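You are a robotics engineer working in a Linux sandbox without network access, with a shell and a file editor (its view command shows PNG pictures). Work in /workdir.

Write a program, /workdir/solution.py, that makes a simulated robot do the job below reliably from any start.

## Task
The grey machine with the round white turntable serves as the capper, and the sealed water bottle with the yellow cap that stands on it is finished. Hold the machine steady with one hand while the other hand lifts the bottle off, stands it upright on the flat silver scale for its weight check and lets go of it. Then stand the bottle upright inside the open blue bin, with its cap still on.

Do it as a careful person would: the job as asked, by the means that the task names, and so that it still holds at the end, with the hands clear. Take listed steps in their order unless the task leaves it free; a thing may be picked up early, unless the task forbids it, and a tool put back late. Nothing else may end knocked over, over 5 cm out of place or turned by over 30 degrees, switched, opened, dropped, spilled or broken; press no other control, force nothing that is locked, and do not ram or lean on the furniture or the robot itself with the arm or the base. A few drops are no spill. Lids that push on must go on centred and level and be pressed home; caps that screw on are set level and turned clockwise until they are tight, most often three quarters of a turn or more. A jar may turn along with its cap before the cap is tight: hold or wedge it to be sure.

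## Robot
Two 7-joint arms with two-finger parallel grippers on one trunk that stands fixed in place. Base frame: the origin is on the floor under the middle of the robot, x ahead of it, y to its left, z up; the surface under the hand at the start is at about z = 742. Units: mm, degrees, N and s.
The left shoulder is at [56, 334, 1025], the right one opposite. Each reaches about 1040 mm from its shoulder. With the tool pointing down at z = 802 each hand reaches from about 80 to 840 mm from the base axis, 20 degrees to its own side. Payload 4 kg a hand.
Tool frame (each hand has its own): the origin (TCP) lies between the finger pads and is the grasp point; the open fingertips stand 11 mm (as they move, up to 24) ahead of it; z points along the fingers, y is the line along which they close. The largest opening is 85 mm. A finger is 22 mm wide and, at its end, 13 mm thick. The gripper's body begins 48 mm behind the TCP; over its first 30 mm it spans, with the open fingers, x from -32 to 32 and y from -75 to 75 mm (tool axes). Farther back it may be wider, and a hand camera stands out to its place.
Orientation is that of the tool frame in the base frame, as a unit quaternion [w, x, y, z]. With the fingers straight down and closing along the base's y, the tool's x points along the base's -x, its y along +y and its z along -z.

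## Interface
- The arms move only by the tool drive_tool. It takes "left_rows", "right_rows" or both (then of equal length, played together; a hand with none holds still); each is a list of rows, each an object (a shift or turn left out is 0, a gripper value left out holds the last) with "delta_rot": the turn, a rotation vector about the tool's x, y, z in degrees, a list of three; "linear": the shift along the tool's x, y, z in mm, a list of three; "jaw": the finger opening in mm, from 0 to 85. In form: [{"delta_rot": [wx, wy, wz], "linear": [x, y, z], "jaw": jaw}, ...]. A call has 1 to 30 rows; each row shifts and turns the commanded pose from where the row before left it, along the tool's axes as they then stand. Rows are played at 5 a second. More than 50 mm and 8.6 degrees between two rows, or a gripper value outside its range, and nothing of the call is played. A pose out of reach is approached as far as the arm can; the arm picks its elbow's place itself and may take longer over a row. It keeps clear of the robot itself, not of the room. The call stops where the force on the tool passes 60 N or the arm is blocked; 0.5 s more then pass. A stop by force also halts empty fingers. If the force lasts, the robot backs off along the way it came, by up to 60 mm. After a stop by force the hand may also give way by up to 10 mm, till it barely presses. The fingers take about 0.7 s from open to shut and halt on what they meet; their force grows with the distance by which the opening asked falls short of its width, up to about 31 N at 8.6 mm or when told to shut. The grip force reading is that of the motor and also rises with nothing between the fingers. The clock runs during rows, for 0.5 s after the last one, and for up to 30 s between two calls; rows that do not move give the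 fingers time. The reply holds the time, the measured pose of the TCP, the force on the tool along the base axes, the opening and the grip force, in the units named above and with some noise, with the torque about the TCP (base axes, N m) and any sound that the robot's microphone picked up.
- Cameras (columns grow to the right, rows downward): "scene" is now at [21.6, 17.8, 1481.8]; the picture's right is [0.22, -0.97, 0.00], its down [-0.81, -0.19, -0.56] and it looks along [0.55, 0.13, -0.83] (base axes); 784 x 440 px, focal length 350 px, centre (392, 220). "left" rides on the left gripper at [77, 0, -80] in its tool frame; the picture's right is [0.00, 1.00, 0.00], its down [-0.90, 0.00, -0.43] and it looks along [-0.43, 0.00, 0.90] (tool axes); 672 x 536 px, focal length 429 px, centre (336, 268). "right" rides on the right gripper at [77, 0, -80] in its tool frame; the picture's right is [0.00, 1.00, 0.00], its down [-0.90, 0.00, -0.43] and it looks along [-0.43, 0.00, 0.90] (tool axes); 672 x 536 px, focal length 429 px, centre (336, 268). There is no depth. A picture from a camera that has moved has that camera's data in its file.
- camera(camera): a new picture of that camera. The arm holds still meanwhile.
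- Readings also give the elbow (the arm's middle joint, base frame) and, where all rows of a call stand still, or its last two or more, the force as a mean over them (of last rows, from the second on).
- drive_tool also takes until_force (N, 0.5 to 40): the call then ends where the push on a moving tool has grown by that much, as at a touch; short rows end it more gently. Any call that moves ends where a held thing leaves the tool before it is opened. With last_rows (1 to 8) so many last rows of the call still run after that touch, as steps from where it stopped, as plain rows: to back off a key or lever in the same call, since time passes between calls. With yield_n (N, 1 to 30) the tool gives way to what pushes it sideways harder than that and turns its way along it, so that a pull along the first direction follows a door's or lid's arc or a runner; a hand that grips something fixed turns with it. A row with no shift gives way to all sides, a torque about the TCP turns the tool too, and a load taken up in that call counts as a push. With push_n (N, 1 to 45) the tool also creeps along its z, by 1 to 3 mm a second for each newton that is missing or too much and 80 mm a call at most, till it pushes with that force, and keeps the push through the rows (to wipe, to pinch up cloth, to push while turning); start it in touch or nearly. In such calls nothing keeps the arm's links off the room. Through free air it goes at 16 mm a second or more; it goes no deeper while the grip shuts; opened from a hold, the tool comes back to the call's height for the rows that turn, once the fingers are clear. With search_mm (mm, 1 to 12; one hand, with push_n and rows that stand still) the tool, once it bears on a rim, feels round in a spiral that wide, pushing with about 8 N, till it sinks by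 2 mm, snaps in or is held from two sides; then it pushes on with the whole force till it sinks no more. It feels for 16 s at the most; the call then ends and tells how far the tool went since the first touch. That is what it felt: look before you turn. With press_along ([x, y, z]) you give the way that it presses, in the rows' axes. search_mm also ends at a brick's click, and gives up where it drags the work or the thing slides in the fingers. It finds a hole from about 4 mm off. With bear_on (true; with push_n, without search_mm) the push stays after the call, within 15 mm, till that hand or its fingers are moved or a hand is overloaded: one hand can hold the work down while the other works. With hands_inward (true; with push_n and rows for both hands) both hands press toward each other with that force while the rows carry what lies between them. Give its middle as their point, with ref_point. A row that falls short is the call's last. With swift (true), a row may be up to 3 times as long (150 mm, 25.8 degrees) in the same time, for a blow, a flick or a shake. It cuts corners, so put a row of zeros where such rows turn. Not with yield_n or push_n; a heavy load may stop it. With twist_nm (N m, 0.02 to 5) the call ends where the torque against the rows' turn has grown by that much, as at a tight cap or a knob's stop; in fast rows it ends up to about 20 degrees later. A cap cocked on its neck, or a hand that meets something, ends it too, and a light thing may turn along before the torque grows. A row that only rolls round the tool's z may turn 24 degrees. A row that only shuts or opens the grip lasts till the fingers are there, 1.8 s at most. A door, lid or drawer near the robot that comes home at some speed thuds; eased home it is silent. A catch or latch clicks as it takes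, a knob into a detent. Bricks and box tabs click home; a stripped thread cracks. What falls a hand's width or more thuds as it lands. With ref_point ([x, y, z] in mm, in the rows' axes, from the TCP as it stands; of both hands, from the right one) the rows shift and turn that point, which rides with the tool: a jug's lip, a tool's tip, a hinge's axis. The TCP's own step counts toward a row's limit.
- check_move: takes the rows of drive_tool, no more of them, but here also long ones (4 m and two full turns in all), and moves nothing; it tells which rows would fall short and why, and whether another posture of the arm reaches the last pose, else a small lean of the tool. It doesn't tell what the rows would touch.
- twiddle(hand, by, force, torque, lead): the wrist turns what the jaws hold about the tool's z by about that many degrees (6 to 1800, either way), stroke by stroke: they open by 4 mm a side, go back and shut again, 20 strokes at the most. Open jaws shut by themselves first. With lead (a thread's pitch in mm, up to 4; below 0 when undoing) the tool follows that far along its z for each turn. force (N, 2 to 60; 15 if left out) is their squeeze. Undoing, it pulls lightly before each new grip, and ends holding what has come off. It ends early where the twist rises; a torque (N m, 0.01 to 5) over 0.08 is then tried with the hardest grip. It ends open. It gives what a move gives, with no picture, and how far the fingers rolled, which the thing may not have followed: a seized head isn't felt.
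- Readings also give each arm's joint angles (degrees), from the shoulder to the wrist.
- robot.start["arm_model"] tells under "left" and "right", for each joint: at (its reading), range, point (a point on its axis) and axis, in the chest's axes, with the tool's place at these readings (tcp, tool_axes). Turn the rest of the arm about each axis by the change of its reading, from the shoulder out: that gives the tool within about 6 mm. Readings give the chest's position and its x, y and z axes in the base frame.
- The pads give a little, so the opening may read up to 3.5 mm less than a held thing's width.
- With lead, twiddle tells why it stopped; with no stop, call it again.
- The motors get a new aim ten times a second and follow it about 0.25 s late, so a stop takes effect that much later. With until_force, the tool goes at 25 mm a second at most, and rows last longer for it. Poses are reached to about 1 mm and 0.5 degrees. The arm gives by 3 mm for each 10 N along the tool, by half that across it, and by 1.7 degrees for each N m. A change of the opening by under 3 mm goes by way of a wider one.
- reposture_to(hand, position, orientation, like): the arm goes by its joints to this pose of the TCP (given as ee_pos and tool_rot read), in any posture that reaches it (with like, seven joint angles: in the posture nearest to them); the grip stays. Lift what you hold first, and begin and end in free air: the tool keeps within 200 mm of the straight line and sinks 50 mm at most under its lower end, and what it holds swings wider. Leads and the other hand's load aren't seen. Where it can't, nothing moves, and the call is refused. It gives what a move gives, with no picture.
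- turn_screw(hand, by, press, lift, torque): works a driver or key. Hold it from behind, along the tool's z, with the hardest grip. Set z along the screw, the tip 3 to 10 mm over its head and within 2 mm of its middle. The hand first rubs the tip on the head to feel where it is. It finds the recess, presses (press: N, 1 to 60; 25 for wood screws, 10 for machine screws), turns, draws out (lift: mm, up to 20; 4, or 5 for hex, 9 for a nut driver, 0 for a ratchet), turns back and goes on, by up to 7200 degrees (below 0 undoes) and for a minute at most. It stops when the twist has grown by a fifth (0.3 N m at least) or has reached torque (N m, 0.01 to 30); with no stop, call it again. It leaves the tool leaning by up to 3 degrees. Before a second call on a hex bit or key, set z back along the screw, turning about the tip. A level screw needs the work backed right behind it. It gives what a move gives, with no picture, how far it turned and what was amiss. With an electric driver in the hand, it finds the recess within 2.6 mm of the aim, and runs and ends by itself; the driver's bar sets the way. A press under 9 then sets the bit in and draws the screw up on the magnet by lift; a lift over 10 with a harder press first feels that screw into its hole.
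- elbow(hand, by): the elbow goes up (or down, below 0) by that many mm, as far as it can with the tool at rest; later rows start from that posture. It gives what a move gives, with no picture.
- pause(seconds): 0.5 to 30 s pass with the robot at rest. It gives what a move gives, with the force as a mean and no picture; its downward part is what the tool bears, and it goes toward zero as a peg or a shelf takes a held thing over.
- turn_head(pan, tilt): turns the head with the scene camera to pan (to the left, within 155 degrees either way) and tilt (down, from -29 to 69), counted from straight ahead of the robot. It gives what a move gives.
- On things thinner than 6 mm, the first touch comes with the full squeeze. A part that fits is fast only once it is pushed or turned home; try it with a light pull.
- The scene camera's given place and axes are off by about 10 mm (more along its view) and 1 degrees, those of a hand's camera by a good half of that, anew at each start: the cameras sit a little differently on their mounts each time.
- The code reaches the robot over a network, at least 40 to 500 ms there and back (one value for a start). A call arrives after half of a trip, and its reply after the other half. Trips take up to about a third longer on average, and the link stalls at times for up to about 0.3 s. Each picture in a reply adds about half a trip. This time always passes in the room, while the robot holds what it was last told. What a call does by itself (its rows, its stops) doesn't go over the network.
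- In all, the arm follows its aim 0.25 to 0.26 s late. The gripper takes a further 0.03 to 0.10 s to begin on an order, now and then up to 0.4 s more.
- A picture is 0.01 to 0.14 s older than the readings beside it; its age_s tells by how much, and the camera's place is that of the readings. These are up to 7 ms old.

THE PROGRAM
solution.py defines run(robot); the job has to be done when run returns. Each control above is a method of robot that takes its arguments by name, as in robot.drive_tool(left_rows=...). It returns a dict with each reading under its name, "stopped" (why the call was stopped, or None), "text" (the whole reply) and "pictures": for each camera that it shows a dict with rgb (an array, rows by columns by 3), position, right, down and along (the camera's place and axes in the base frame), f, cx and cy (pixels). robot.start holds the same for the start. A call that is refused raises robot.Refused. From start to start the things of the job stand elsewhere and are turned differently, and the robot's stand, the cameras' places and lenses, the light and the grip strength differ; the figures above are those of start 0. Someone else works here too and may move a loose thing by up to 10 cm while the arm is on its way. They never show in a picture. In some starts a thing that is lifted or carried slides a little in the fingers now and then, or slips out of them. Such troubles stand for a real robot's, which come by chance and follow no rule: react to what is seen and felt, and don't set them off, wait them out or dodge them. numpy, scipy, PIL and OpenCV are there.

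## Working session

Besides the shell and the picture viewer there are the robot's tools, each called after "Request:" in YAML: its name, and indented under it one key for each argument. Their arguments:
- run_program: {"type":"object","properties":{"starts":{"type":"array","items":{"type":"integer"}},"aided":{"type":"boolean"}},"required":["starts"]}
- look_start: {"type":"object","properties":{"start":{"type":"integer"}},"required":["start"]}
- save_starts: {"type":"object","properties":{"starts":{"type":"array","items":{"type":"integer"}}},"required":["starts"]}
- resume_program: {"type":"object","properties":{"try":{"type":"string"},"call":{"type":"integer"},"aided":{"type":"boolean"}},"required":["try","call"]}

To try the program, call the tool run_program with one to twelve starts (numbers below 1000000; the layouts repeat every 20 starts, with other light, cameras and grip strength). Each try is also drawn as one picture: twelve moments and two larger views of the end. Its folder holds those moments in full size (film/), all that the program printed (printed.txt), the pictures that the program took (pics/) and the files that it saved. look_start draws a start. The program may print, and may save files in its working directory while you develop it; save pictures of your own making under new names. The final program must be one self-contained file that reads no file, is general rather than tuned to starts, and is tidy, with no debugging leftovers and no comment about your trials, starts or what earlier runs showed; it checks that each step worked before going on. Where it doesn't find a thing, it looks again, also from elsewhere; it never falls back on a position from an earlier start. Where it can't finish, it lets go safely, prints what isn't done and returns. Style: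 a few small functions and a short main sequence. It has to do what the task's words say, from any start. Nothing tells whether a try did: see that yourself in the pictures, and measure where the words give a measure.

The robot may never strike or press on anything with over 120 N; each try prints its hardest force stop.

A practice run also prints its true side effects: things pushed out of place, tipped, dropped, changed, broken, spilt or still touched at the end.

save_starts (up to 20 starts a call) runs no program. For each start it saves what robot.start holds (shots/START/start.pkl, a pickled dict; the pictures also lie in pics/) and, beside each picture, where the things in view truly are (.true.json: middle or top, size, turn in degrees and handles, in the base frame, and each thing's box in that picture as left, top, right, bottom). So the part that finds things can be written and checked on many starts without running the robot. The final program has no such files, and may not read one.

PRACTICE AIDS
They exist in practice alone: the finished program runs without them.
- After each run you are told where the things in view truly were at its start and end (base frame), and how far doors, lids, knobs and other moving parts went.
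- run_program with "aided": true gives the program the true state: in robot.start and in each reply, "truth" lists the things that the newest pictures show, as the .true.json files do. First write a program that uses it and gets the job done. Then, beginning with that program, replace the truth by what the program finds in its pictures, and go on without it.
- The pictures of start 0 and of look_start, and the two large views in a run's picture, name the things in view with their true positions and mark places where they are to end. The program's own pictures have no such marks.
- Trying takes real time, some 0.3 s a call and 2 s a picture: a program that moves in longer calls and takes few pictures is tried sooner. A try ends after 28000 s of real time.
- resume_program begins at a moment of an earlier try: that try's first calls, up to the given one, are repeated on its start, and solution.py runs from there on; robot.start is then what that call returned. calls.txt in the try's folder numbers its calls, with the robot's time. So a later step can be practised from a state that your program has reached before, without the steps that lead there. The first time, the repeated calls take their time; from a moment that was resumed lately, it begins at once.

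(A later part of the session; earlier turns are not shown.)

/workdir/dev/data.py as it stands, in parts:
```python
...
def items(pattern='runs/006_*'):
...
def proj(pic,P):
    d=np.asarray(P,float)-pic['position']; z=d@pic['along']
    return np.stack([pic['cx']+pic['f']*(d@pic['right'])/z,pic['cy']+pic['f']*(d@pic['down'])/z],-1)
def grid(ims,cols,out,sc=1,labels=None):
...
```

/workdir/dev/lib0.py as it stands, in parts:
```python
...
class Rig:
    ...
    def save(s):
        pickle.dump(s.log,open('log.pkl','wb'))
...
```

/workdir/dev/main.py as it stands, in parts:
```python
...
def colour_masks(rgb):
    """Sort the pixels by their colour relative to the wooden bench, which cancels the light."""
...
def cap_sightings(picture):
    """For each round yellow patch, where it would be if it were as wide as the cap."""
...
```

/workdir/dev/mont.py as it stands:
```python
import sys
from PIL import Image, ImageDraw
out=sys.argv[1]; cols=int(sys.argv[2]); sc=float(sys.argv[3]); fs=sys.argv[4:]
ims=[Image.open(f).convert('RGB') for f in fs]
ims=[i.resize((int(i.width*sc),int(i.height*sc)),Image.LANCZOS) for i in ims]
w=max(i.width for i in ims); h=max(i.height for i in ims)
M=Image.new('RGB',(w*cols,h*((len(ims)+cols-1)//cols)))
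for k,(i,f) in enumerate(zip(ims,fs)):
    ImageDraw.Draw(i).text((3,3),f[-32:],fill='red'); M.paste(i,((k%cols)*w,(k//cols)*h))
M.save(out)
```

```bash
cd /workdir && cat dev/main.py && cat dev/wrap.py
```

```text
"""Hold the capper steady, stand its bottle on the scale, then stand the bottle in the blue bin.

The right hand presses on a free corner of the capper; the left hand carries the bottle by its cap.
Lengths are in mm, angles in degrees, and places in the base frame.
"""
import cv2
import numpy as np
from scipy.spatial.transform import Rotation

UP = np.array([0.0, 0.0, 1.0])
BENCH = 740.0
LEFT_SHOULDER = np.array([56.0, 334.0, 1025.0])
HAND_LENGTH = 310.0                       # from the wrist to the TCP
CAMERA_MOUNT = np.array([77.0, 0.0, -80.0])
CAMERA_DIP = 25.5                         # a hand camera looks this much below its tool
OPEN = 85.0

SIZE = {"machine": (280, 220, 50), "scale": (220, 170, 18), "bin": (235, 150, 125)}
DECK = {"machine": 59, "scale": 18, "bin": 4}       # height at which the bottle stands there
RIM = {"machine": 72, "scale": 18, "bin": 125}      # height that its foot has to clear there
GOOD_FIT = {"machine": 0.3, "scale": 0.8, "bin": 0.5}
BOTTLE_HEIGHT, CAP_WIDTH = 217.0, 32.0
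GRIP_HEIGHT = BOTTLE_HEIGHT - 16
SIDE_PITCH = 17
STANDOFF = 90.0

CELL = 4.0                                # the bench is searched on a grid of such cells
GRID = np.dstack(np.meshgrid(np.arange(50, 1200, CELL), np.arange(-600, 800, CELL)))


class Trouble(Exception):
    """A step did not work."""


# ---------------------------------------------------------------- geometry

def flat(angle):
    return np.array([np.cos(np.radians(angle)), np.sin(np.radians(angle))])


def aim(heading, pitch):
    """Tool axes (columns) for pointing that way and that far down, with the camera on top."""
    z = np.r_[flat(heading) * flat(pitch)[0], -flat(pitch)[1]]
    y = np.r_[flat(heading - 90), 0]
    return np.column_stack([np.cross(y, z), y, z])


def wrist_reach(point, heading, pitch):
    return np.linalg.norm(point - HAND_LENGTH * aim(heading, pitch)[:, 2] - LEFT_SHOULDER)


def heading_to(point, pitch):
    """Point away from the left shoulder, but aside where the wrist would come too close to it."""
    straight = np.degrees(np.arctan2(point[1] - LEFT_SHOULDER[1], point[0] - LEFT_SHOULDER[0]))
    for heading in straight - np.arange(0, 90, 10):
        if wrist_reach(point - STANDOFF * aim(heading, pitch)[:, 2], heading, pitch) > 280:
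            break
    return heading


def pitch_at(spot):
    """The steepest grasp with which the left hand can lift the bottle high there, else the side one."""
    high = np.r_[spot[:2], BENCH + RIM["bin"] + 30 + GRIP_HEIGHT]
    steep = [p for p in (78, 70, 60) if wrist_reach(high, heading_to(high, p), p) < 720]
    return steep[0] if steep else SIDE_PITCH


# ---------------------------------------------------------------- vision

def colour_masks(rgb):
    """Sort the pixels by their colour relative to the wooden bench, which cancels the light."""
    red, green, blue = cv2.split(np.log(cv2.GaussianBlur(rgb.astype(np.float32), (0, 0), 0.8) + 8))
    warm, yellow = red - green, green - blue
    wood = (warm > 0.08) & (yellow > 0.5) & (red > 4.2)
    if wood.sum() < 1000:
        raise Trouble("the bench is not in view")
    warm, yellow, light = (c - np.percentile(c[wood], 40) for c in (warm, yellow, green))
    grey = (yellow < -0.45) & (yellow > -0.95) & (warm > -0.45)
    return {"wood": (abs(warm) < 0.13) & (abs(yellow) < 0.25),
            "cap": (yellow > 0.3) & (warm > -0.2),
            "bin": (yellow < -1.0) & (warm < -0.45),
            "scale": grey & (light > -0.3),
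            "machine": grey & (yellow < -0.67) & (warm < -0.27) & (light < 0.08) & (light > -0.8)}


def projection(picture):
    """The matrix that turns a direction from the camera into a pixel."""
    lens = np.array([[picture["f"], 0, picture["cx"]], [0, picture["f"], picture["cy"]], [0, 0, 1]])
    return lens @ np.array([picture["right"], picture["down"], picture["along"]])


def outline(eye, size, spot, yaw, half=75):
    """The cells around the spot that a box standing there hides from the eye."""
    foot = np.array([a * size[0] * flat(yaw) + b * size[1] * flat(yaw + 90)
                     for a in (-0.5, 0.5) for b in (-0.5, 0.5)])
    top = foot + (foot + spot - eye[:2]) * size[2] / (eye[2] - BENCH - size[2])
    hull = cv2.convexHull(np.round(16 * (np.vstack([foot, top]) / CELL + half)).astype(np.int32))
    return cv2.fillConvexPoly(np.zeros((2 * half + 1,) * 2, np.float32), hull, 1.0, shift=4)


def fit_box(picture, name, spot, radius):
    """Spot and yaw at which the thing's outline best covers its colour; None if none does."""
    masks, eye = colour_masks(picture["rgb"]), picture["position"]
    plane = np.column_stack([[CELL, 0, 0], [0, CELL, 0], np.r_[GRID[0, 0], BENCH] - eye])
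    evidence = cv2.warpPerspective(masks[name].astype(np.float32) - masks["wood"], projection(picture) @ plane,
                                   GRID.shape[1::-1], flags=cv2.WARP_INVERSE_MAP | cv2.INTER_LINEAR)
    allowed = (abs(GRID - spot) <= radius).all(axis=2)
    yaw = 0
    for turns in (range(-90, 90, 15), range(-12, 13, 3)):
        fits = []
        for angle in yaw + np.array(turns):
            inside = outline(eye, SIZE[name], spot, angle)
            border = cv2.dilate(inside, np.ones((11, 11))) - inside
            weights = inside / inside.sum() - 0.5 * border / border.sum()
            score = cv2.filter2D(evidence, -1, weights, borderType=cv2.BORDER_CONSTANT)[allowed]
            fits.append((score.max(), angle, score.argmax()))
        best, yaw, cell = max(fits)
        spot = GRID[allowed][cell]
    return (spot, (yaw + 90) % 180 - 90) if best > GOOD_FIT[name] else None


def cap_sightings(picture):
    """For each round yellow patch, where it would be if it were as wide as the cap."""
    mask = cv2.morphologyEx(colour_masks(picture["rgb"])["cap"].astype(np.uint8), cv2.MORPH_OPEN, np.ones((5, 5)))
    to_ray = np.linalg.inv(projection(picture))
    return [picture["position"] + to_ray @ [x + w / 2, y + w / 2, 1] * picture["f"] * CAP_WIDTH / (w + 3)
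            for x, y, w, h, area in cv2.connectedComponentsWithStats(mask)[2][1:]
            if w > 18 and 0.6 < h / w < 1.5 and area > 0.6 * w * h and y > 0 and 0 < x < mask.shape[1] - w]


# ---------------------------------------------------------------- the robot and what it knows

class Rig:
    def __init__(self, robot):
        self.robot, self.state = robot, dict(robot.start)
        self.places = {}                  # name: (spot, yaw)
        self.scene_error = np.zeros(2)
        self.cap = None                   # where the top of the cap was last seen
        self.held = None                  # where the cap sat in the left hand when it was gripped

    def call(self, control, **arguments):
        self.state.update(getattr(self.robot, control)(**arguments))
        return self.state["stopped"]

    def picture(self, camera):
        return self.robot.camera(camera=camera)["pictures"][camera]

    def pose(self, hand="left"):
        turn = Rotation.from_quat(np.roll(self.state[hand + "_tool_rot"], -1))
        return np.array(self.state[hand + "_ee_pos"]), turn.as_matrix()

    def force(self, hand="left"):
        """The mean upward force on the resting tool."""
        self.call("pause", seconds=1)
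        return self.state[hand + "_force"][2]

    def grip(self, opening, hand="left"):
        self.call("drive_tool", **{hand + "_rows": [{"jaw": opening}]})

    def drive(self, goal, axes=None, hand="left", step=40, **options):
        """Go along a straight line; returns why the robot stopped early, if it did."""
        here, now = self.pose(hand)
        turn = Rotation.from_matrix(now.T @ (now if axes is None else axes)).as_rotvec(degrees=True)
        count = int(max(np.linalg.norm(goal - here) / step, np.linalg.norm(turn) / 6)) + 1
        rows = []
        for _ in range(count):
            rows.append({"linear": (now.T @ (goal - here) / count).tolist(), "delta_rot": (turn / count).tolist()})
            now = now @ Rotation.from_rotvec(turn / count, degrees=True).as_matrix()
        for first in range(0, count, 30):
            stopped = self.call("drive_tool", **{hand + "_rows": rows[first:first + 30]}, **options)
            if hand == "left" and self.held is not None and self.state["left_opening"] < CAP_WIDTH / 2:
                self.held = None
                raise Trouble("the bottle slipped out of the fingers")
            if stopped:
                return stopped
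        return None

    def move(self, goal, axes=None, hand="left", step=40):
        """Go through free air, and make sure of arriving."""
        for _ in range(2):
            stopped = self.drive(goal, axes, hand, step)
            if stopped:
                break
            if np.linalg.norm(self.pose(hand)[0] - goal) < 10:
                return
        raise Trouble(f"the {hand} hand did not get to {np.round(goal)}: {stopped or 'out of reach'}")

    def locate(self, name, camera):
        """Update a thing's place from a new picture; says whether it was seen."""
        spot, radius = (self.places[name][0], 150) if name in self.places else ([620, 50], [370, 550])
        error = self.scene_error if camera == "scene" else 0
        fit = fit_box(self.picture(camera), name, np.add(spot, error), radius)
        if fit is not None:
            self.places[name] = (fit[0] - error, fit[1])
        return fit is not None

    def support(self, point, margin=0):
        """The thing that the point lies over, at least the margin from its edges; None for the bench."""
        for name, (spot, yaw) in self.places.items():
            offset = np.array([flat(yaw), flat(yaw + 90)]) @ (point[:2] - spot)
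            if (abs(offset) < np.array(SIZE[name][:2]) / 2 - margin).all():
                return name
        return None

    def see_cap(self):
        """The top of the cap as the left camera sees it now, if the bottle stands upright in view."""
        picture, caps = self.picture("left"), []
        eye = picture["position"]
        for rough in cap_sightings(picture):
            top = BENCH + DECK.get(self.support(rough), 0) + BOTTLE_HEIGHT
            stretch = (top - 5 - eye[2]) / (rough[2] - eye[2])
            if 0.8 < stretch < 1.25:
                caps.append(np.r_[(eye + stretch * (rough - eye))[:2], top])
        return min(caps, key=lambda cap: np.linalg.norm(cap - self.cap), default=None)

    def cap_in_hand(self):
        """Where the cap is between the left fingers, in the tool's frame."""
        here, axes = self.pose()
        near = [axes.T @ (p - here) for p in cap_sightings(self.picture("left")) if np.linalg.norm(p - here) < 60]
        return min(near, key=np.linalg.norm, default=None)


# ---------------------------------------------------------------- looking

def park(rig, hand):
    """Take a hand up and out of the scene camera's way, with its camera turned outward."""
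    spot, axes, joints = {"left": ([450, 330, 1150], aim(-20, 78), [0, 0, 0, 85, 0, 80, 20]),
                          "right": ([480, -480, 1080], aim(240, 110), [-28, 18, 8, 82, -23, 83, -81])}[hand]
    quaternion = np.roll(Rotation.from_matrix(axes).as_quat(), 1).tolist()
    if rig.call("reposture_to", hand=hand, position=spot, orientation=quaternion, like=joints):
        raise Trouble(f"the {hand} arm was stopped on its way aside")


def look_over(rig, spot):
    """Bring the left camera above a spot, with the hand higher than anything near it."""
    pitch = max(pitch_at(spot), 35)
    heading = heading_to(np.r_[spot[:2], BENCH + 390], pitch)
    axes = aim(heading, pitch)
    eye = spot[:2] - flat(heading) * 360 / np.tan(np.radians(pitch + CAMERA_DIP))
    rig.move(np.r_[eye - (axes @ CAMERA_MOUNT)[:2], BENCH + 390], axes)


def inspect(rig, name):
    """Locate a thing with the left camera, from one side after another if need be."""
    for aside in ([0, 0], [-60, 80], [-60, -80]):
        look_over(rig, rig.places[name][0] + aside)
        if rig.locate(name, "left"):
            return
    raise Trouble(f"the {name} is not to be seen")


def survey(rig):
    """Find the machine, the scale and the bin, and learn by how much the scene camera is off."""
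    park(rig, "right")
    park(rig, "left")
    for pan in (10, 35, -20, 10):
        rig.call("turn_head", pan=pan, tilt=52)
        if all([name in rig.places or rig.locate(name, "scene") for name in SIZE]) and pan == 10:
            break
    for name in SIZE:
        if name not in rig.places:
            raise Trouble(f"the {name} was not found")
    inspect(rig, "scale")
    close = rig.places["scale"]
    if rig.locate("scale", "scene") and np.linalg.norm(rig.places["scale"][0] - close[0]) < 60:
        rig.scene_error = rig.places["scale"][0] - close[0]
    rig.places["scale"] = close
    for name in ("machine", "bin"):
        rig.places[name] = (rig.places[name][0] - rig.scene_error, rig.places[name][1])
    rig.cap = np.r_[rig.places["machine"][0], BENCH + DECK["machine"] + BOTTLE_HEIGHT]


def find_bottle(rig):
    """Look for the upright bottle where it was last, then over the machine, the scale and the bin."""
    for spot in [rig.cap[:2]] + [place[0] for place in rig.places.values()]:
        look_over(rig, spot)
        cap = rig.see_cap()
        if cap is not None:
            rig.cap = cap
            return
    raise Trouble("the bottle is not to be seen standing upright")


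def sight_cap(rig, heading, pitch):
    """Look at the cap from two sides and return the camera's error, which turns with the hand."""
    grip_point, seen = rig.cap - (BOTTLE_HEIGHT - GRIP_HEIGHT) * UP, []
    for side in (heading - 40, heading):
        rig.move(grip_point - STANDOFF * aim(side, pitch)[:, 2], aim(side, pitch))
        cap = rig.see_cap()
        if cap is None or np.linalg.norm(cap - rig.cap) > 35:
            raise Trouble("the bottle is no longer where it was")
        seen.append(cap)
    error = complex(*(seen[1] - seen[0])[:2]) / (1 - complex(*flat(-40)))
    if abs(error) > 22:
        raise Trouble("the bottle moved between two looks")
    error = np.array([error.real, error.imag, 0])
    rig.cap = seen[1] - error
    return error


# ---------------------------------------------------------------- handling

def free_corner(rig):
    """Where the shut right fingers rest on the machine: at the front right, away from its key."""
    spot, yaw = rig.places["machine"]
    return np.r_[spot - 110 * flat(yaw) - 80 * flat(yaw + 90), BENCH + SIZE["machine"][2] + 26] - [4, 7, 0]


def hold_machine(rig):
    """Press down on the machine's housing with the right hand, and keep pressing."""
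    axes = aim(240, 110)
    rig.grip(0, "right")
    for aside in ([0, -30, 120], [-30, -60, 160], [-50, -20, 160]):
        rig.move(free_corner(rig) + aside, axes, "right")
        if not rig.locate("machine", "right"):
            continue
        corner = free_corner(rig)
        rig.move(corner + 35 * UP, axes, "right")
        rig.drive(corner - 12 * UP, axes, "right", step=4, until_force=4)
        if abs(rig.pose("right")[0][2] - corner[2]) < 6:
            rig.call("drive_tool", right_rows=[{}] * 5, push_n=10, bear_on=True, press_along=(-axes.T @ UP).tolist())
            if rig.state["right_force"][2] > 5:
                return
        rig.move(rig.pose("right")[0] + 60 * UP, axes, "right")
    raise Trouble("the right hand found no hold on the machine")


def release_machine(rig):
    rig.move(rig.pose("right")[0] + 120 * UP, hand="right")
    rig.move(np.array([480.0, -480.0, 1080.0]), hand="right")


def pick_bottle(rig):
    """Grip the cap and lift the bottle just clear; returns the pitch of the grasp."""
    pitch = pitch_at(rig.cap)
    heading = heading_to(rig.cap, pitch)
    axes = aim(heading, pitch)
    error = sight_cap(rig, heading, pitch)
    grip_point = rig.cap - (BOTTLE_HEIGHT - GRIP_HEIGHT) * UP - np.r_[4 * axes[:2, 2], 0]
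    for gap in (45, 0):
        rig.move(grip_point - gap * axes[:, 2], axes, step=15)
        cap = rig.see_cap()
        if cap is None or np.linalg.norm(cap - error - rig.cap) > 12:
            raise Trouble("the bottle is no longer where it was")
    if rig.support(rig.cap) == "machine" and rig.force("right") < 3:
        hold_machine(rig)
    empty = rig.force()
    rig.grip(0)
    if abs(rig.state["left_opening"] - CAP_WIDTH) > 5:
        raise Trouble("the fingers did not close on the cap")
    rig.held = rig.cap_in_hand()
    if rig.held is None:
        raise Trouble("the cap is not to be seen between the fingers")
    if pitch == SIDE_PITCH:               # the stretched arm is too weak at the shoulder: lift from the wrist
        raised = aim(heading, pitch - 4)
        rig.drive(rig.pose()[0] + HAND_LENGTH * (raised - axes)[:, 2] + 6 * UP, raised, step=8)
    else:
        rig.drive(rig.pose()[0] + 25 * UP, step=8)
    if empty - rig.force() < 2:
        raise Trouble("the hand does not feel the bottle's weight")
    return pitch


def hang(rig):
    """How far the bottle's foot is below the TCP, with what it has slid in the fingers."""
    now = rig.cap_in_hand()
    slid = 15 if now is None else (rig.pose()[1] @ (rig.held - now))[2]
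    return GRIP_HEIGHT + max(slid, 0)


def standing_spot(rig, target):
    """The middle of the bin, or of the part of the scale behind its display and key."""
    spot, yaw = rig.places[target]
    return spot + (18 * flat(yaw) if target == "scale" else 0)


def carry_over(rig, target, pitch):
    """Carry the bottle over the target, following it if it has been moved meanwhile."""
    clearance = BENCH + max(RIM[target], RIM.get(rig.support(rig.cap), 0)) + 15
    for _ in range(4):
        spot, here = standing_spot(rig, target), rig.pose()[0]
        height = clearance + hang(rig)
        if height > here[2] + 15:
            rig.move(np.r_[here[:2], height], step=25)
        goal = np.r_[spot, height]
        rig.cap = goal
        rig.move(goal, aim(heading_to(goal, pitch), pitch), step=25)
        cameras = ("left", "scene") if target == "bin" else ("scene",)
        if any(rig.locate(target, camera) for camera in cameras):
            if np.linalg.norm(standing_spot(rig, target) - spot) < 10:
                return
    raise Trouble(f"the {target} is not to be seen at rest under the bottle")


def set_down(rig, level):
    """Lower the bottle until something bears it, and let go if that is at the given level."""
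    rest = np.r_[rig.pose()[0][:2], level + hang(rig)]
    for _ in range(2):
        touched = rig.drive(rest - 15 * UP, step=5, until_force=3)
        if touched and abs(rig.pose()[0][2] - rest[2]) < 15:
            rig.cap = np.r_[rest[:2], level + BOTTLE_HEIGHT]
            let_go(rig)
            return True
    return False


def let_go(rig):
    """Open the left hand and draw it back and up from where the cap is."""
    rig.held = None
    rig.grip(OPEN)
    here, axes = rig.pose()
    if here[2] < BENCH + 350:
        rig.drive(here - 60 * axes[:, 2] + 30 * UP, step=25)


def place_bottle(rig, target, pitch):
    for _ in range(3):
        carry_over(rig, target, pitch)
        if set_down(rig, BENCH + DECK[target]):
            return
    raise Trouble(f"the bottle does not come to rest on the {target}")


def put_away_safely(rig):
    """Stand a held bottle on whatever is under it, and free the left hand."""
    if rig.held is not None:
        here = rig.pose()[0]
        rig.drive(np.r_[here[:2], BENCH + GRIP_HEIGHT - 10], step=5, until_force=3)
    let_go(rig)


def bring_bottle(rig, target):
    """Move the bottle to the target, starting over from where it stands if anything goes wrong."""
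    for _ in range(5):
        try:
            find_bottle(rig)
            place_bottle(rig, target, pick_bottle(rig))
            find_bottle(rig)
            rig.locate(target, "left")
            if rig.support(rig.cap, margin=30) == target:
                return
            raise Trouble(f"the bottle does not stand well on the {target}")
        except Trouble as trouble:
            print(f"On the way to the {target}: {trouble}.")
            put_away_safely(rig)
    raise Trouble("it failed five times")


def weigh_bottle(rig):
    bring_bottle(rig, "scale")
    rig.call("pause", seconds=2)


def pack_bottle(rig):
    rig.locate("bin", "scene")
    bring_bottle(rig, "bin")


def run(robot):
    rig = Rig(robot)
    steps = [("find the things", survey),
             ("hold the machine", hold_machine),
             ("stand the bottle on the scale", weigh_bottle),
             ("let go of the machine", release_machine),
             ("stand the bottle in the bin", pack_bottle)]
    for done, (_, step) in enumerate(steps):
        try:
            step(rig)
        except (Trouble, robot.Refused) as trouble:
            print(f"Not done ({trouble}): " + "; ".join(name for name, _ in steps[done:]) + ".")
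            put_away_safely(rig)
            rig.drive(rig.pose("right")[0] + 60 * UP, hand="right")
            return
    print("Done: the bottle was weighed and stands in the bin.")


import pickle as _pk, time as _tm
_run = run
class _Log:
    def __init__(s, robot): s._r=robot; s.start=robot.start; s.Refused=robot.Refused; s.log=[]; s.last=dict(robot.start)
    def __getattr__(s, n):
        def f(**k):
            r=getattr(s._r,n)(**k); s.last={**s.last,**r}; s.log.append((n,k,s.last)); return r
        return f
_out=[]
def _trace(obj,name):
    fn=getattr(obj,name) if not isinstance(obj,dict) else obj[name]
    def g(*a,**k):
        r=fn(*a,**k); rig=a[0]
        with np.printoptions(precision=1,suppress=True):
            T={t['name']:t for t in rig.robot.last.get('truth',[])}
            extra=''
            if name=='locate':
                t=T.get({'machine':'turntable scanner','scale':'bench scale','bin':'nut bin'}[a[1]],{})
                extra=f"{rig.places.get(a[1])} true {t.get('centre')} {t.get('yaw')}"
            if name in('see_cap','sight_cap','hang'): extra=f"cap {rig.cap} true {T.get('lid',{}).get('centre')} tcp {rig.pose()[0]}"
            _out.append(f"{rig.state['t']} #{len(rig.robot.log)} {name}{a[1:]} -> {r} {extra}".replace('array','').replace('np.float64','').replace('np.int64',''))
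        return r
    if isinstance(obj,dict): obj[name]=g
    else: setattr(obj,name,g)
for _n in ('locate','see_cap','force'): _trace(Rig,_n)
for _n in ('sight_cap','hang','set_down','pick_bottle'): _trace(globals(),_n)
def run(robot):
    L=_Log(robot)
    try: _run(L)
    finally:
        _pk.dump(L.log,open('log.pkl','wb')); open('out.txt','w').write('\n'.join(_out)+'\n')
```

```bash
cd /workdir && cat runs/008_start41/out.txt | head -100; ls runs/008_start41 runs/008_start41/pics
```

```text
20.5 #4 locate('machine', 'scene') -> True (([ 854., -220.]), (0)) true [873.0, -200.0, 874.0] 180.0
20.5 #5 locate('scale', 'scene') -> True (([630.,  12.]), (0)) true None None
20.5 #6 locate('bin', 'scene') -> True (([314.,  64.]), (3)) true None None
27.4 #8 locate('scale', 'left') -> True (([638.,  28.]), (0)) true [635.0, 30.0, 749.0] -90.0
27.4 #9 locate('scale', 'scene') -> True (([630.,  12.]), (0)) true [635.0, 30.0, 749.0] -90.0
32.4 #12 locate('machine', 'right') -> True (([ 862., -196.]), (0)) true [873.0, -200.0, 874.0] 180.0
41.1 #17 see_cap() -> [ 862.2 -199.9 1016. ] cap [ 862. -204. 1016.] true [860.0, -200.0, 1009.0] tcp [ 710.9 -101.9 1129.5]
44.0 #19 see_cap() -> None cap [ 862.2 -199.9 1016. ] true [860.0, -200.0, 1009.0] tcp [ 837.2 -118.4 1026.9]
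49.4 #23 see_cap() -> [ 862.  -199.7 1016. ] cap [ 862.2 -199.9 1016. ] true [860.0, -200.0, 1009.0] tcp [ 711.3  -98.5 1130.3]
52.3 #25 see_cap() -> None cap [ 862.  -199.7 1016. ] true [860.0, -200.0, 1009.0] tcp [ 838.  -117.4 1026.4]
56.9 #29 see_cap() -> [ 861.3 -199.2 1016. ] cap [ 862.  -199.7 1016. ] true [860.0, -200.0, 1009.0] tcp [ 711.5  -98.  1130. ]
59.5 #31 see_cap() -> None cap [ 861.3 -199.2 1016. ] true [860.0, -200.0, 1009.0] tcp [ 835.6 -116.8 1026.4]
64.7 #35 see_cap() -> [ 860.7 -199.3 1016. ] cap [ 861.3 -199.2 1016. ] true [860.0, -200.0, 1009.0] tcp [ 710.   -98.2 1130.7]
67.2 #37 see_cap() -> None cap [ 860.7 -199.3 1016. ] true [860.0, -200.0, 1009.0] tcp [ 835.8 -117.3 1025.7]
71.8 #41 see_cap() -> [ 861.9 -199.4 1016. ] cap [ 860.7 -199.3 1016. ] true [860.0, -200.0, 1009.0] tcp [ 710.4  -96.5 1131.5]
75.1 #43 see_cap() -> None cap [ 861.9 -199.4 1016. ] true [860.0, -200.0, 1009.0] tcp [ 837.3 -116.  1025.1]
runs/008_start41:
calls.txt
film
film.png
log.pkl
out.txt
pics
printed.txt
solution.py

runs/008_start41/pics:
000_left.json
000_left.png
000_right.json
000_right.png
000_scene.json
000_scene.png
006_scene.json
006_scene.png
007_scene.json
007_scene.png
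008_scene.json
008_scene.png
011_left.json
011_left.png
012_scene.json
012_scene.png
015_right.json
015_right.png
022_left.json
022_left.png
024_left.json
024_left.png
029_left.json
029_left.png
032_left.json
032_left.png
036_left.json
036_left.png
039_left.json
039_left.png
044_left.json
044_left.png
046_left.json
046_left.png
051_left.json
051_left.png
053_left.json
053_left.png
```

```bash
cd /workdir && python3 dev/mont.py /tmp/m.png 2 1 runs/008_start41/pics/022_left.png runs/008_start41/pics/024_left.png; cat runs/008_start43/out.txt | head -12
```

```text
20.9 #4 locate('machine', 'scene') -> True (([818., -96.]), (0)) true [823.0, -100.0, 874.0] 180.0
20.9 #5 locate('scale', 'scene') -> True (([582., 128.]), (0)) true None None
20.9 #6 locate('bin', 'scene') -> True (([326., 192.]), (-84)) true [337.0, 196.0, 802.0] 5.0
24.5 #8 locate('scale', 'left') -> True (([590., 136.]), (0)) true [585.0, 130.0, 749.0] -90.0
24.5 #9 locate('scale', 'scene') -> True (([586., 128.]), (0)) true [585.0, 130.0, 749.0] -90.0
29.8 #12 locate('machine', 'right') -> True (([822., -92.]), (0)) true [823.0, -100.0, 874.0] 180.0
38.2 #17 see_cap() -> [ 810.8  -97.1 1016. ] cap [ 822.  -88. 1016.] true [810.0, -100.0, 1009.0] tcp [ 662.4   -0.8 1129.6]
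40.9 #19 see_cap() -> None cap [ 810.8  -97.1 1016. ] true [810.0, -100.0, 1009.0] tcp [ 781.5  -16.2 1026.7]
46.4 #23 see_cap() -> [ 811.6  -97.1 1016. ] cap [ 810.8  -97.1 1016. ] true [810.0, -100.0, 1009.0] tcp [ 652.5   -8.4 1130.4]
48.9 #25 see_cap() -> None cap [ 811.6  -97.1 1016. ] true [810.0, -100.0, 1009.0] tcp [ 783.7  -15.6 1025.2]
54.3 #29 see_cap() -> [ 811.   -97.1 1016. ] cap [ 811.6  -97.1 1016. ] true [810.0, -100.0, 1009.0] tcp [ 653.5   -8.5 1130.5]
56.7 #31 see_cap() -> None cap [ 811.   -97.1 1016. ] true [810.0, -100.0, 1009.0] tcp [ 782.4  -14.  1028.3]
```

View /tmp/m.png

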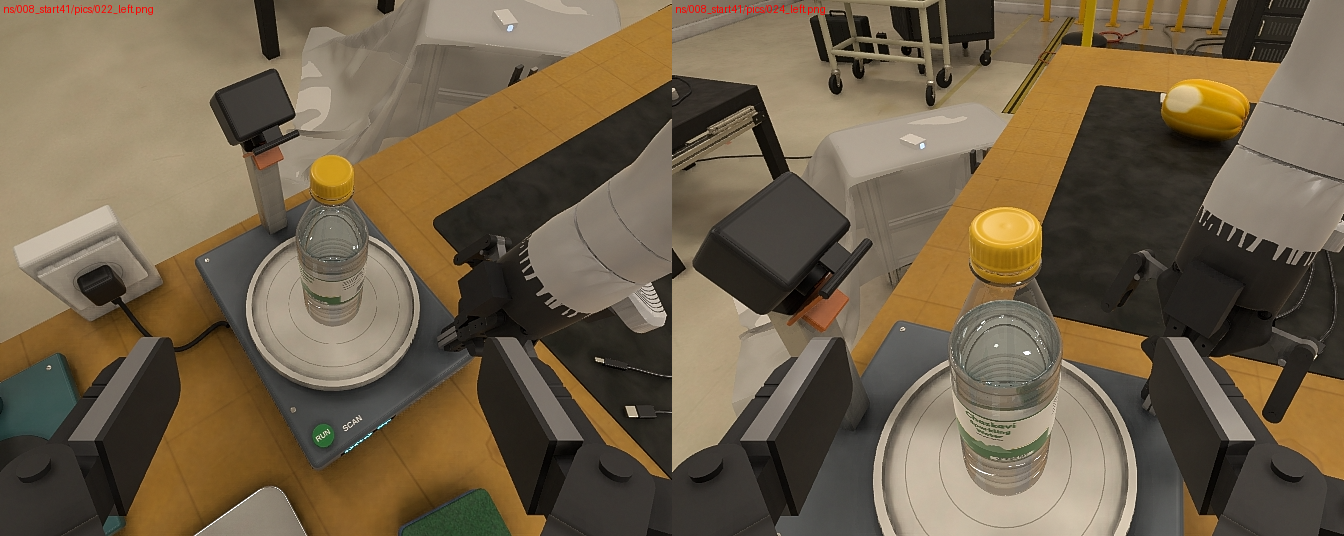

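```bash
cd /workdir && cat dev/data.py && cat > /tmp/t.py <<'E'
import sys,pickle; sys.path.insert(0,'dev')
import main as M, numpy as np, cv2
from PIL import Image
ims=[]
for d in ('runs/008_start41','runs/008_start43'):
    log=pickle.load(open(d+'/log.pkl','rb'))
    n,k,r=log[18]
    p=r['pictures']['left']
    m=M.colour_masks(p['rgb'])['cap'].astype(np.uint8)
    mo=cv2.morphologyEx(m,cv2.MORPH_OPEN,np.ones((5,5)))
    print(cv2.connectedComponentsWithStats(mo)[2][1:]); print(M.cap_sightings(p), p['position'])
    im=p['rgb'].copy(); im[m>0]=(255,0,0); im[mo>0]=(0,0,255); ims.append(im)
Image.fromarray(np.hstack(ims)).save('/tmp/m.png')
E
python3 /tmp/t.py
```

```text
import pickle,glob,json,numpy as np,os
def items(pattern='runs/006_*'):
    for f in sorted(glob.glob('/workdir/'+pattern+'/log.pkl')):
        L=pickle.load(open(f,'rb')); T={}; s=f.split('/')[-2]
        for n,k,r in L:
            for t in r.get('truth',[]): T.setdefault(t['name'],t)
        for n,k,r in L:
            if n=='camera':
                for t in r.get('truth',[]): T[t['name']]=t
                yield dict(run=s,tag=k.get('tag'),cam=k['camera'],pic=r['pictures'][k['camera']],T=dict(T),r=r)
def starts():
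    for s in sorted(int(x) for x in os.listdir('/workdir/shots')):
        d=pickle.load(open(f'/workdir/shots/{s}/start.pkl','rb')); T={}
        for c in ['scene','left','right']:
            for t in json.load(open(f'/workdir/shots/{s}/pics/000_{c}.true.json'))['things']: T.setdefault(t['name'],t)
        for c in ['scene','left','right']: yield dict(run=f's{s}',tag='start',cam=c,pic=d['pictures'][c],T=T,r=d)
def proj(pic,P):
    d=np.asarray(P,float)-pic['position']; z=d@pic['along']
    return np.stack([pic['cx']+pic['f']*(d@pic['right'])/z,pic['cy']+pic['f']*(d@pic['down'])/z],-1)
def grid(ims,cols,out,sc=1,labels=None):
    import cv2
    ims=[cv2.resize(np.ascontiguousarray(i if i.ndim==3 else np.dstack([i]*3)).astype(np.uint8),None,fx=sc,fy=sc,interpolation=cv2.INTER_AREA if sc<1 else cv2.INTER_NEAREST) for i in ims]
    h=max(i.shape[0] for i in ims); w=max(i.shape[1] for i in ims)
    M=np.zeros((h*((len(ims)+cols-1)//cols),w*cols,3),np.uint8)
    for k,i in enumerate(ims):
        if labels: cv2.putText(i,str(labels[k]),(3,12),0,0.4,(255,0,0),1)
        M[k//cols*h:k//cols*h+i.shape[0],k%cols*w:k%cols*w+i.shape[1]]=i
    cv2.imwrite(out,M[...,::-1])
[[ 373    0    5    7   35]
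 [ 407    0   17   47  565]
 [ 508    0    7   14   71]
 [ 547    0    7   11   58]
 [ 441    3    5    5   25]
 [ 372   14    5    7   35]
 [ 439   17    5    9   45]
 [ 504   17    7   14   76]
 [ 544   16    5    5   25]
 [ 472   22    5    7   35]
 [ 540   23    7   11   63]
 [ 491   80   86   60 3149]
 [ 298  232   71   41 1824]
 [ 315  274   30    9  193]]
[array([ 795.01806828, -228.93601043, 1058.30376899])] [ 821.4  -65.8 1123.3]
[[ 434    0   16   47  542]
 [ 533   25    6    7   39]
 [ 571   29    6    6   35]
 [ 514   82   79   62 2633]
 [ 301  233   72   42 1832]
 [ 316  276   29    9  186]]
[] [ 763.7   34.4 1123.5]
```

View /tmp/m.png

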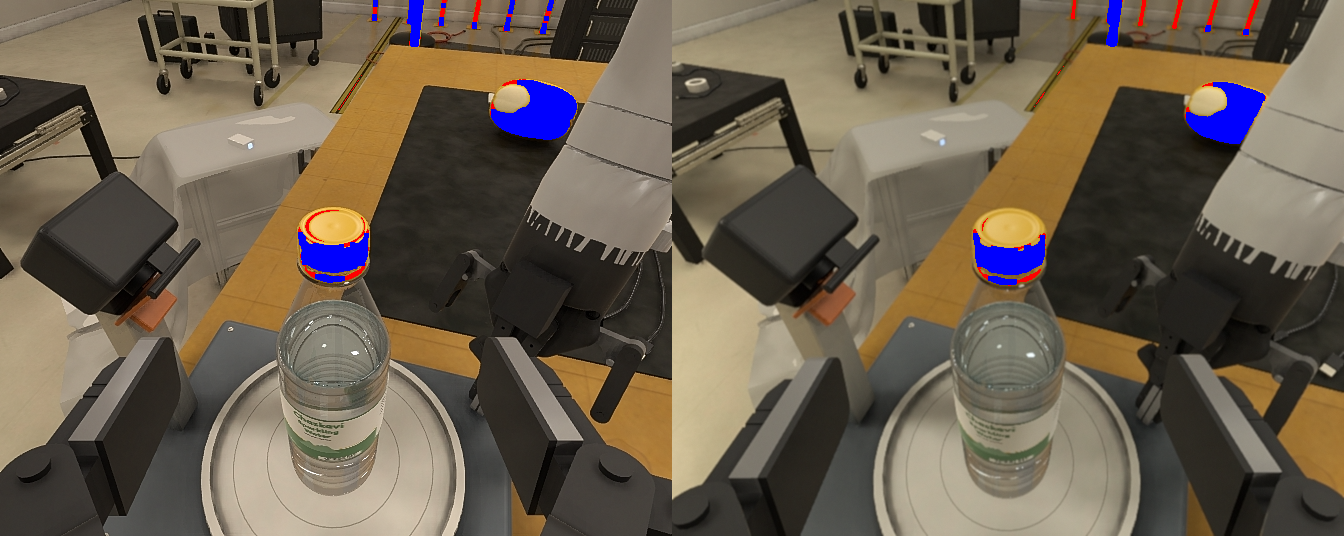

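```bash
cd /workdir && cat > /tmp/t.py <<'E'
import sys,pickle; sys.path.insert(0,'dev')
import main as M, numpy as np, cv2, data
def chans(rgb):
    red, green, blue = cv2.split(np.log(cv2.GaussianBlur(rgb.astype(np.float32), (0, 0), 0.8) + 8))
    warm, yellow = red - green, green - blue
    wood = (warm > 0.08) & (yellow > 0.5) & (red > 4.2)
    return [c - np.percentile(c[wood], 40) for c in (warm, yellow, green)]
ims=[];lab=[]
for pat in ('runs/008*','runs/006*','runs/004*'):
  for it in data.items(pat):
    if it['cam']!='left' or 'lid' not in it['T']: continue
    if pat=='runs/008*' and len(ims)%1==0 and sum(l.startswith(it['run'][-2:]) for l in lab)>=3: continue
    if it['tag'] in ('end','down','down2','over','lift2','near60','above60','near4','lift','overbin'): continue
    p=it['pic']; c=np.array(it['T']['lid']['centre'])+[0,0,7]
    u=data.proj(p,c); d=(c-p['position'])@p['along']
    if d<0 or not(30<u[0]<640 and 30<u[1]<500): continue
    r=int(p['f']*32/d)
    x,y=u.astype(int); w,yl,l=chans(p['rgb'])
    sl=np.s_[max(y-r,0):y+r*3//2,max(x-r,0):x+r]
    f=lambda a:cv2.resize(a[sl],(80,100))
    g=lambda a,k:np.dstack([np.clip(128+k*f(a),0,255)]*3)
    ims.append(np.hstack([f(p['rgb']),g(yl,200)])); lab.append(it['run'][-2:]+str(it['tag']))
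print(len(ims))
data.grid(ims,9,'/tmp/m.png',1,lab)
for d in ('runs/008_start41','runs/008_start43'):
    log=pickle.load(open(d+'/log.pkl','rb'))
    p=log[18][2]['pictures']['left']; w,y,l=chans(p['rgb'])
    for nm,(a,b) in dict(top=(228,335),top2=(218,345),side=(255,335),wood=(225,275),wood2=(150,340),wood3=(65,480)).items():
        print(nm,p['rgb'][a,b],np.round([w[a,b],y[a,b],l[a,b]],2))
E
python3 /tmp/t.py
```

```text
58
top [239 193  96] [-0.1  -0.06  0.46]
top2 [235 184  76] [-0.07  0.11  0.41]
side [149 107  15] [ 0.01  0.94 -0.12]
wood [166 120  57] [ 0.01 -0.02 -0.02]
wood2 [163 116  48] [0.   0.02 0.02]
wood3 [183 135  62] [-0.01 -0.01  0.12]
top [220 180  85] [-0.09 -0.05  0.46]
top2 [219 179  86] [-0.09 -0.06  0.46]
side [141 103  11] [ 0.    0.99 -0.06]
wood [105  96  79] [-0.2  -0.56 -0.13]
wood2 [156 115  50] [0.   0.01 0.03]
wood3 [160 118  52] [ 0.   -0.    0.05]
```

View /tmp/m.png

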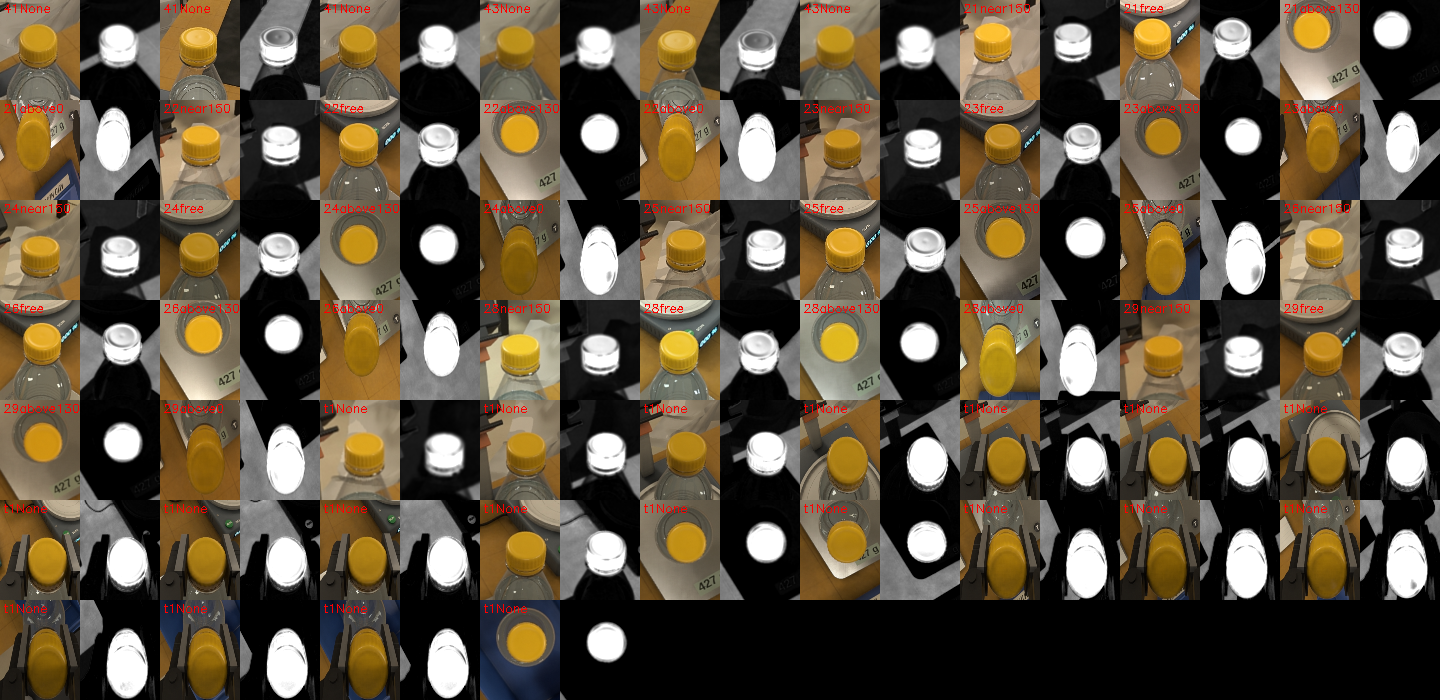

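```bash
cd /workdir && cat > /tmp/t.py <<'E'
import sys,pickle; sys.path.insert(0,'dev')
import main as M, numpy as np, cv2, data
def chans(rgb):
    red, green, blue = cv2.split(np.log(cv2.GaussianBlur(rgb.astype(np.float32), (0, 0), 0.8) + 8))
    warm, yellow = red - green, green - blue
    wood = (warm > 0.08) & (yellow > 0.5) & (red > 4.2)
    return [c - np.percentile(c[wood], 40) for c in (warm, yellow, green)]+[wood]
ims=[];lab=[]
for pat in ('runs/008*','runs/006*','runs/004*'):
  for it in data.items(pat):
    if it['cam']!='left' or 'lid' not in it['T']: continue
    p=it['pic']; c=np.array(it['T']['lid']['centre'])+[0,0,7]
    u=data.proj(p,c); d=(c-p['position'])@p['along']
    if d<0 or not(30<u[0]<640 and 30<u[1]<500): continue
    r=int(p['f']*32/d)
    x,y=u.astype(int); w,yl,l,wood=chans(p['rgb'])
    W=(abs(w)<.13)&(abs(yl)<.25)
    print(it['run'][-2:],it['tag'],np.round(np.percentile(l[W],[50,90,97,99]),2),np.round(np.percentile((l+yl)[W],[50,90,97,99]),2), round(float(np.median(l[y-3:y+3,x-3:x+3])),2), round(float(np.median(yl[y-3:y+3,x-3:x+3])),2)) if it['run'][-2:] in('41','43','21','28','24') else 0
E
python3 /tmp/t.py | awk 'NR<4 || (NR>10 && NR<14) || NR>20'
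```

```text
41 None [0.04 0.22 0.26 0.27] [0.05 0.23 0.29 0.31] 0.49 0.73
41 None [0.02 0.11 0.41 0.47] [0.02 0.12 0.41 0.54] 0.44 -0.0
41 None [0.04 0.22 0.26 0.27] [0.06 0.23 0.29 0.31] 0.48 0.71
43 None [0.07 0.25 0.36 0.39] [0.07 0.25 0.37 0.41] 0.48 0.71
43 None [0.02 0.13 0.44 0.49] [0.03 0.13 0.43 0.52] 0.49 -0.13
43 None [0.06 0.26 0.36 0.39] [0.07 0.25 0.38 0.42] 0.48 0.72
21 near150 [0.02 0.13 0.15 0.16] [0.02 0.16 0.19 0.21] 0.4 0.46
21 near60 [0.01 0.11 0.12 0.15] [0.01 0.13 0.16 0.19] 0.32 0.68
21 near4 [0.01 0.09 0.12 0.28] [0.01 0.11 0.15 0.31] 0.31 0.72
21 lift [0.01 0.09 0.11 0.28] [0.   0.12 0.16 0.29] 0.29 0.68
21 over [0.05 0.16 0.21 0.32] [0.05 0.19 0.24 0.35] 0.45 0.52
21 down [0.03 0.18 0.21 0.27] [0.03 0.19 0.24 0.29] 0.47 0.59
21 free [0.03 0.21 0.26 0.29] [0.04 0.25 0.31 0.35] 0.52 0.41
21 above130 [0.05 0.21 0.25 0.26] [0.07 0.23 0.26 0.29] 0.49 0.78
21 above60 [0.04 0.2  0.25 0.27] [0.06 0.23 0.27 0.31] 0.38 0.73
21 above0 [0.04 0.19 0.23 0.25] [0.04 0.21 0.26 0.29] 0.08 0.62
21 lift2 [0.05 0.2  0.23 0.26] [0.07 0.23 0.27 0.3 ] -0.1 0.33
21 overbin [0.04 0.16 0.19 0.21] [0.06 0.17 0.2  0.22] -0.33 0.38
21 down2 [0.05 0.18 0.2  0.22] [0.07 0.19 0.24 0.27] -0.27 0.37
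21 end [0.02 0.12 0.16 0.18] [0.04 0.16 0.19 0.21] 0.4 0.81
24 near150 [0.02 0.14 0.16 0.17] [0.02 0.16 0.2  0.23] 0.4 0.52
24 near60 [0.01 0.11 0.14 0.17] [0.01 0.14 0.18 0.21] 0.36 0.66
24 near4 [0.01 0.09 0.13 0.3 ] [0.   0.11 0.18 0.37] 0.33 0.74
24 lift [-0.    0.1   0.12  0.32] [-0.01  0.13  0.18  0.38] 0.28 0.74
24 over [0.03 0.19 0.28 0.38] [0.04 0.18 0.26 0.41] 0.48 0.63
24 down [0.02 0.21 0.26 0.37] [0.03 0.18 0.24 0.4 ] 0.53 0.63
24 free [0.03 0.22 0.3  0.35] [0.04 0.22 0.29 0.35] 0.56 0.31
24 above130 [0.03 0.16 0.2  0.22] [0.05 0.17 0.23 0.26] 0.49 0.87
24 above60 [0.03 0.15 0.18 0.21] [0.05 0.17 0.23 0.26] 0.36 0.72
24 above0 [0.02 0.13 0.17 0.19] [0.03 0.16 0.22 0.26] 0.18 1.06
24 lift2 [0.04 0.14 0.18 0.22] [0.05 0.18 0.23 0.27] 0.07 1.06
24 overbin [0.02 0.13 0.16 0.18] [0.04 0.11 0.14 0.17] 0.03 0.96
24 down2 [0.02 0.15 0.18 0.19] [0.04 0.11 0.14 0.17] 0.02 0.96
24 end [0.02 0.13 0.16 0.18] [0.04 0.11 0.14 0.17] 0.46 0.72
28 near150 [0.02 0.1  0.13 0.14] [0.03 0.12 0.16 0.19] 0.41 0.54
28 near60 [0.01 0.06 0.09 0.19] [0.01 0.08 0.12 0.2 ] 0.36 0.64
28 near4 [0.   0.04 0.08 0.33] [0.   0.06 0.1  0.4 ] 0.33 0.73
28 lift [0.   0.04 0.08 0.3 ] [-0.01  0.06  0.11  0.29] 0.29 0.72
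28 over [0.02 0.14 0.18 0.21] [0.02 0.13 0.17 0.22] 0.44 0.66
28 down [0.03 0.16 0.2  0.23] [0.03 0.14 0.18 0.22] 0.47 0.69
28 free [0.03 0.15 0.2  0.23] [0.04 0.15 0.2  0.26] 0.49 0.44
28 above130 [0.05 0.17 0.21 0.25] [0.07 0.21 0.26 0.29] 0.5 0.86
28 above60 [0.05 0.19 0.23 0.26] [0.07 0.23 0.28 0.32] 0.39 0.85
28 above0 [0.03 0.18 0.21 0.23] [0.06 0.22 0.28 0.33] 0.23 1.06
28 lift2 [0.05 0.18 0.21 0.23] [0.07 0.22 0.27 0.32] 0.06 1.06
28 overbin [0.02 0.1  0.12 0.15] [0.02 0.16 0.2  0.23] -0.14 0.76
28 down2 [0.04 0.13 0.18 0.2 ] [0.04 0.18 0.23 0.27] -0.03 0.87
28 end [0.02 0.09 0.1  0.12] [0.02 0.18 0.21 0.25] 0.44 0.74
```

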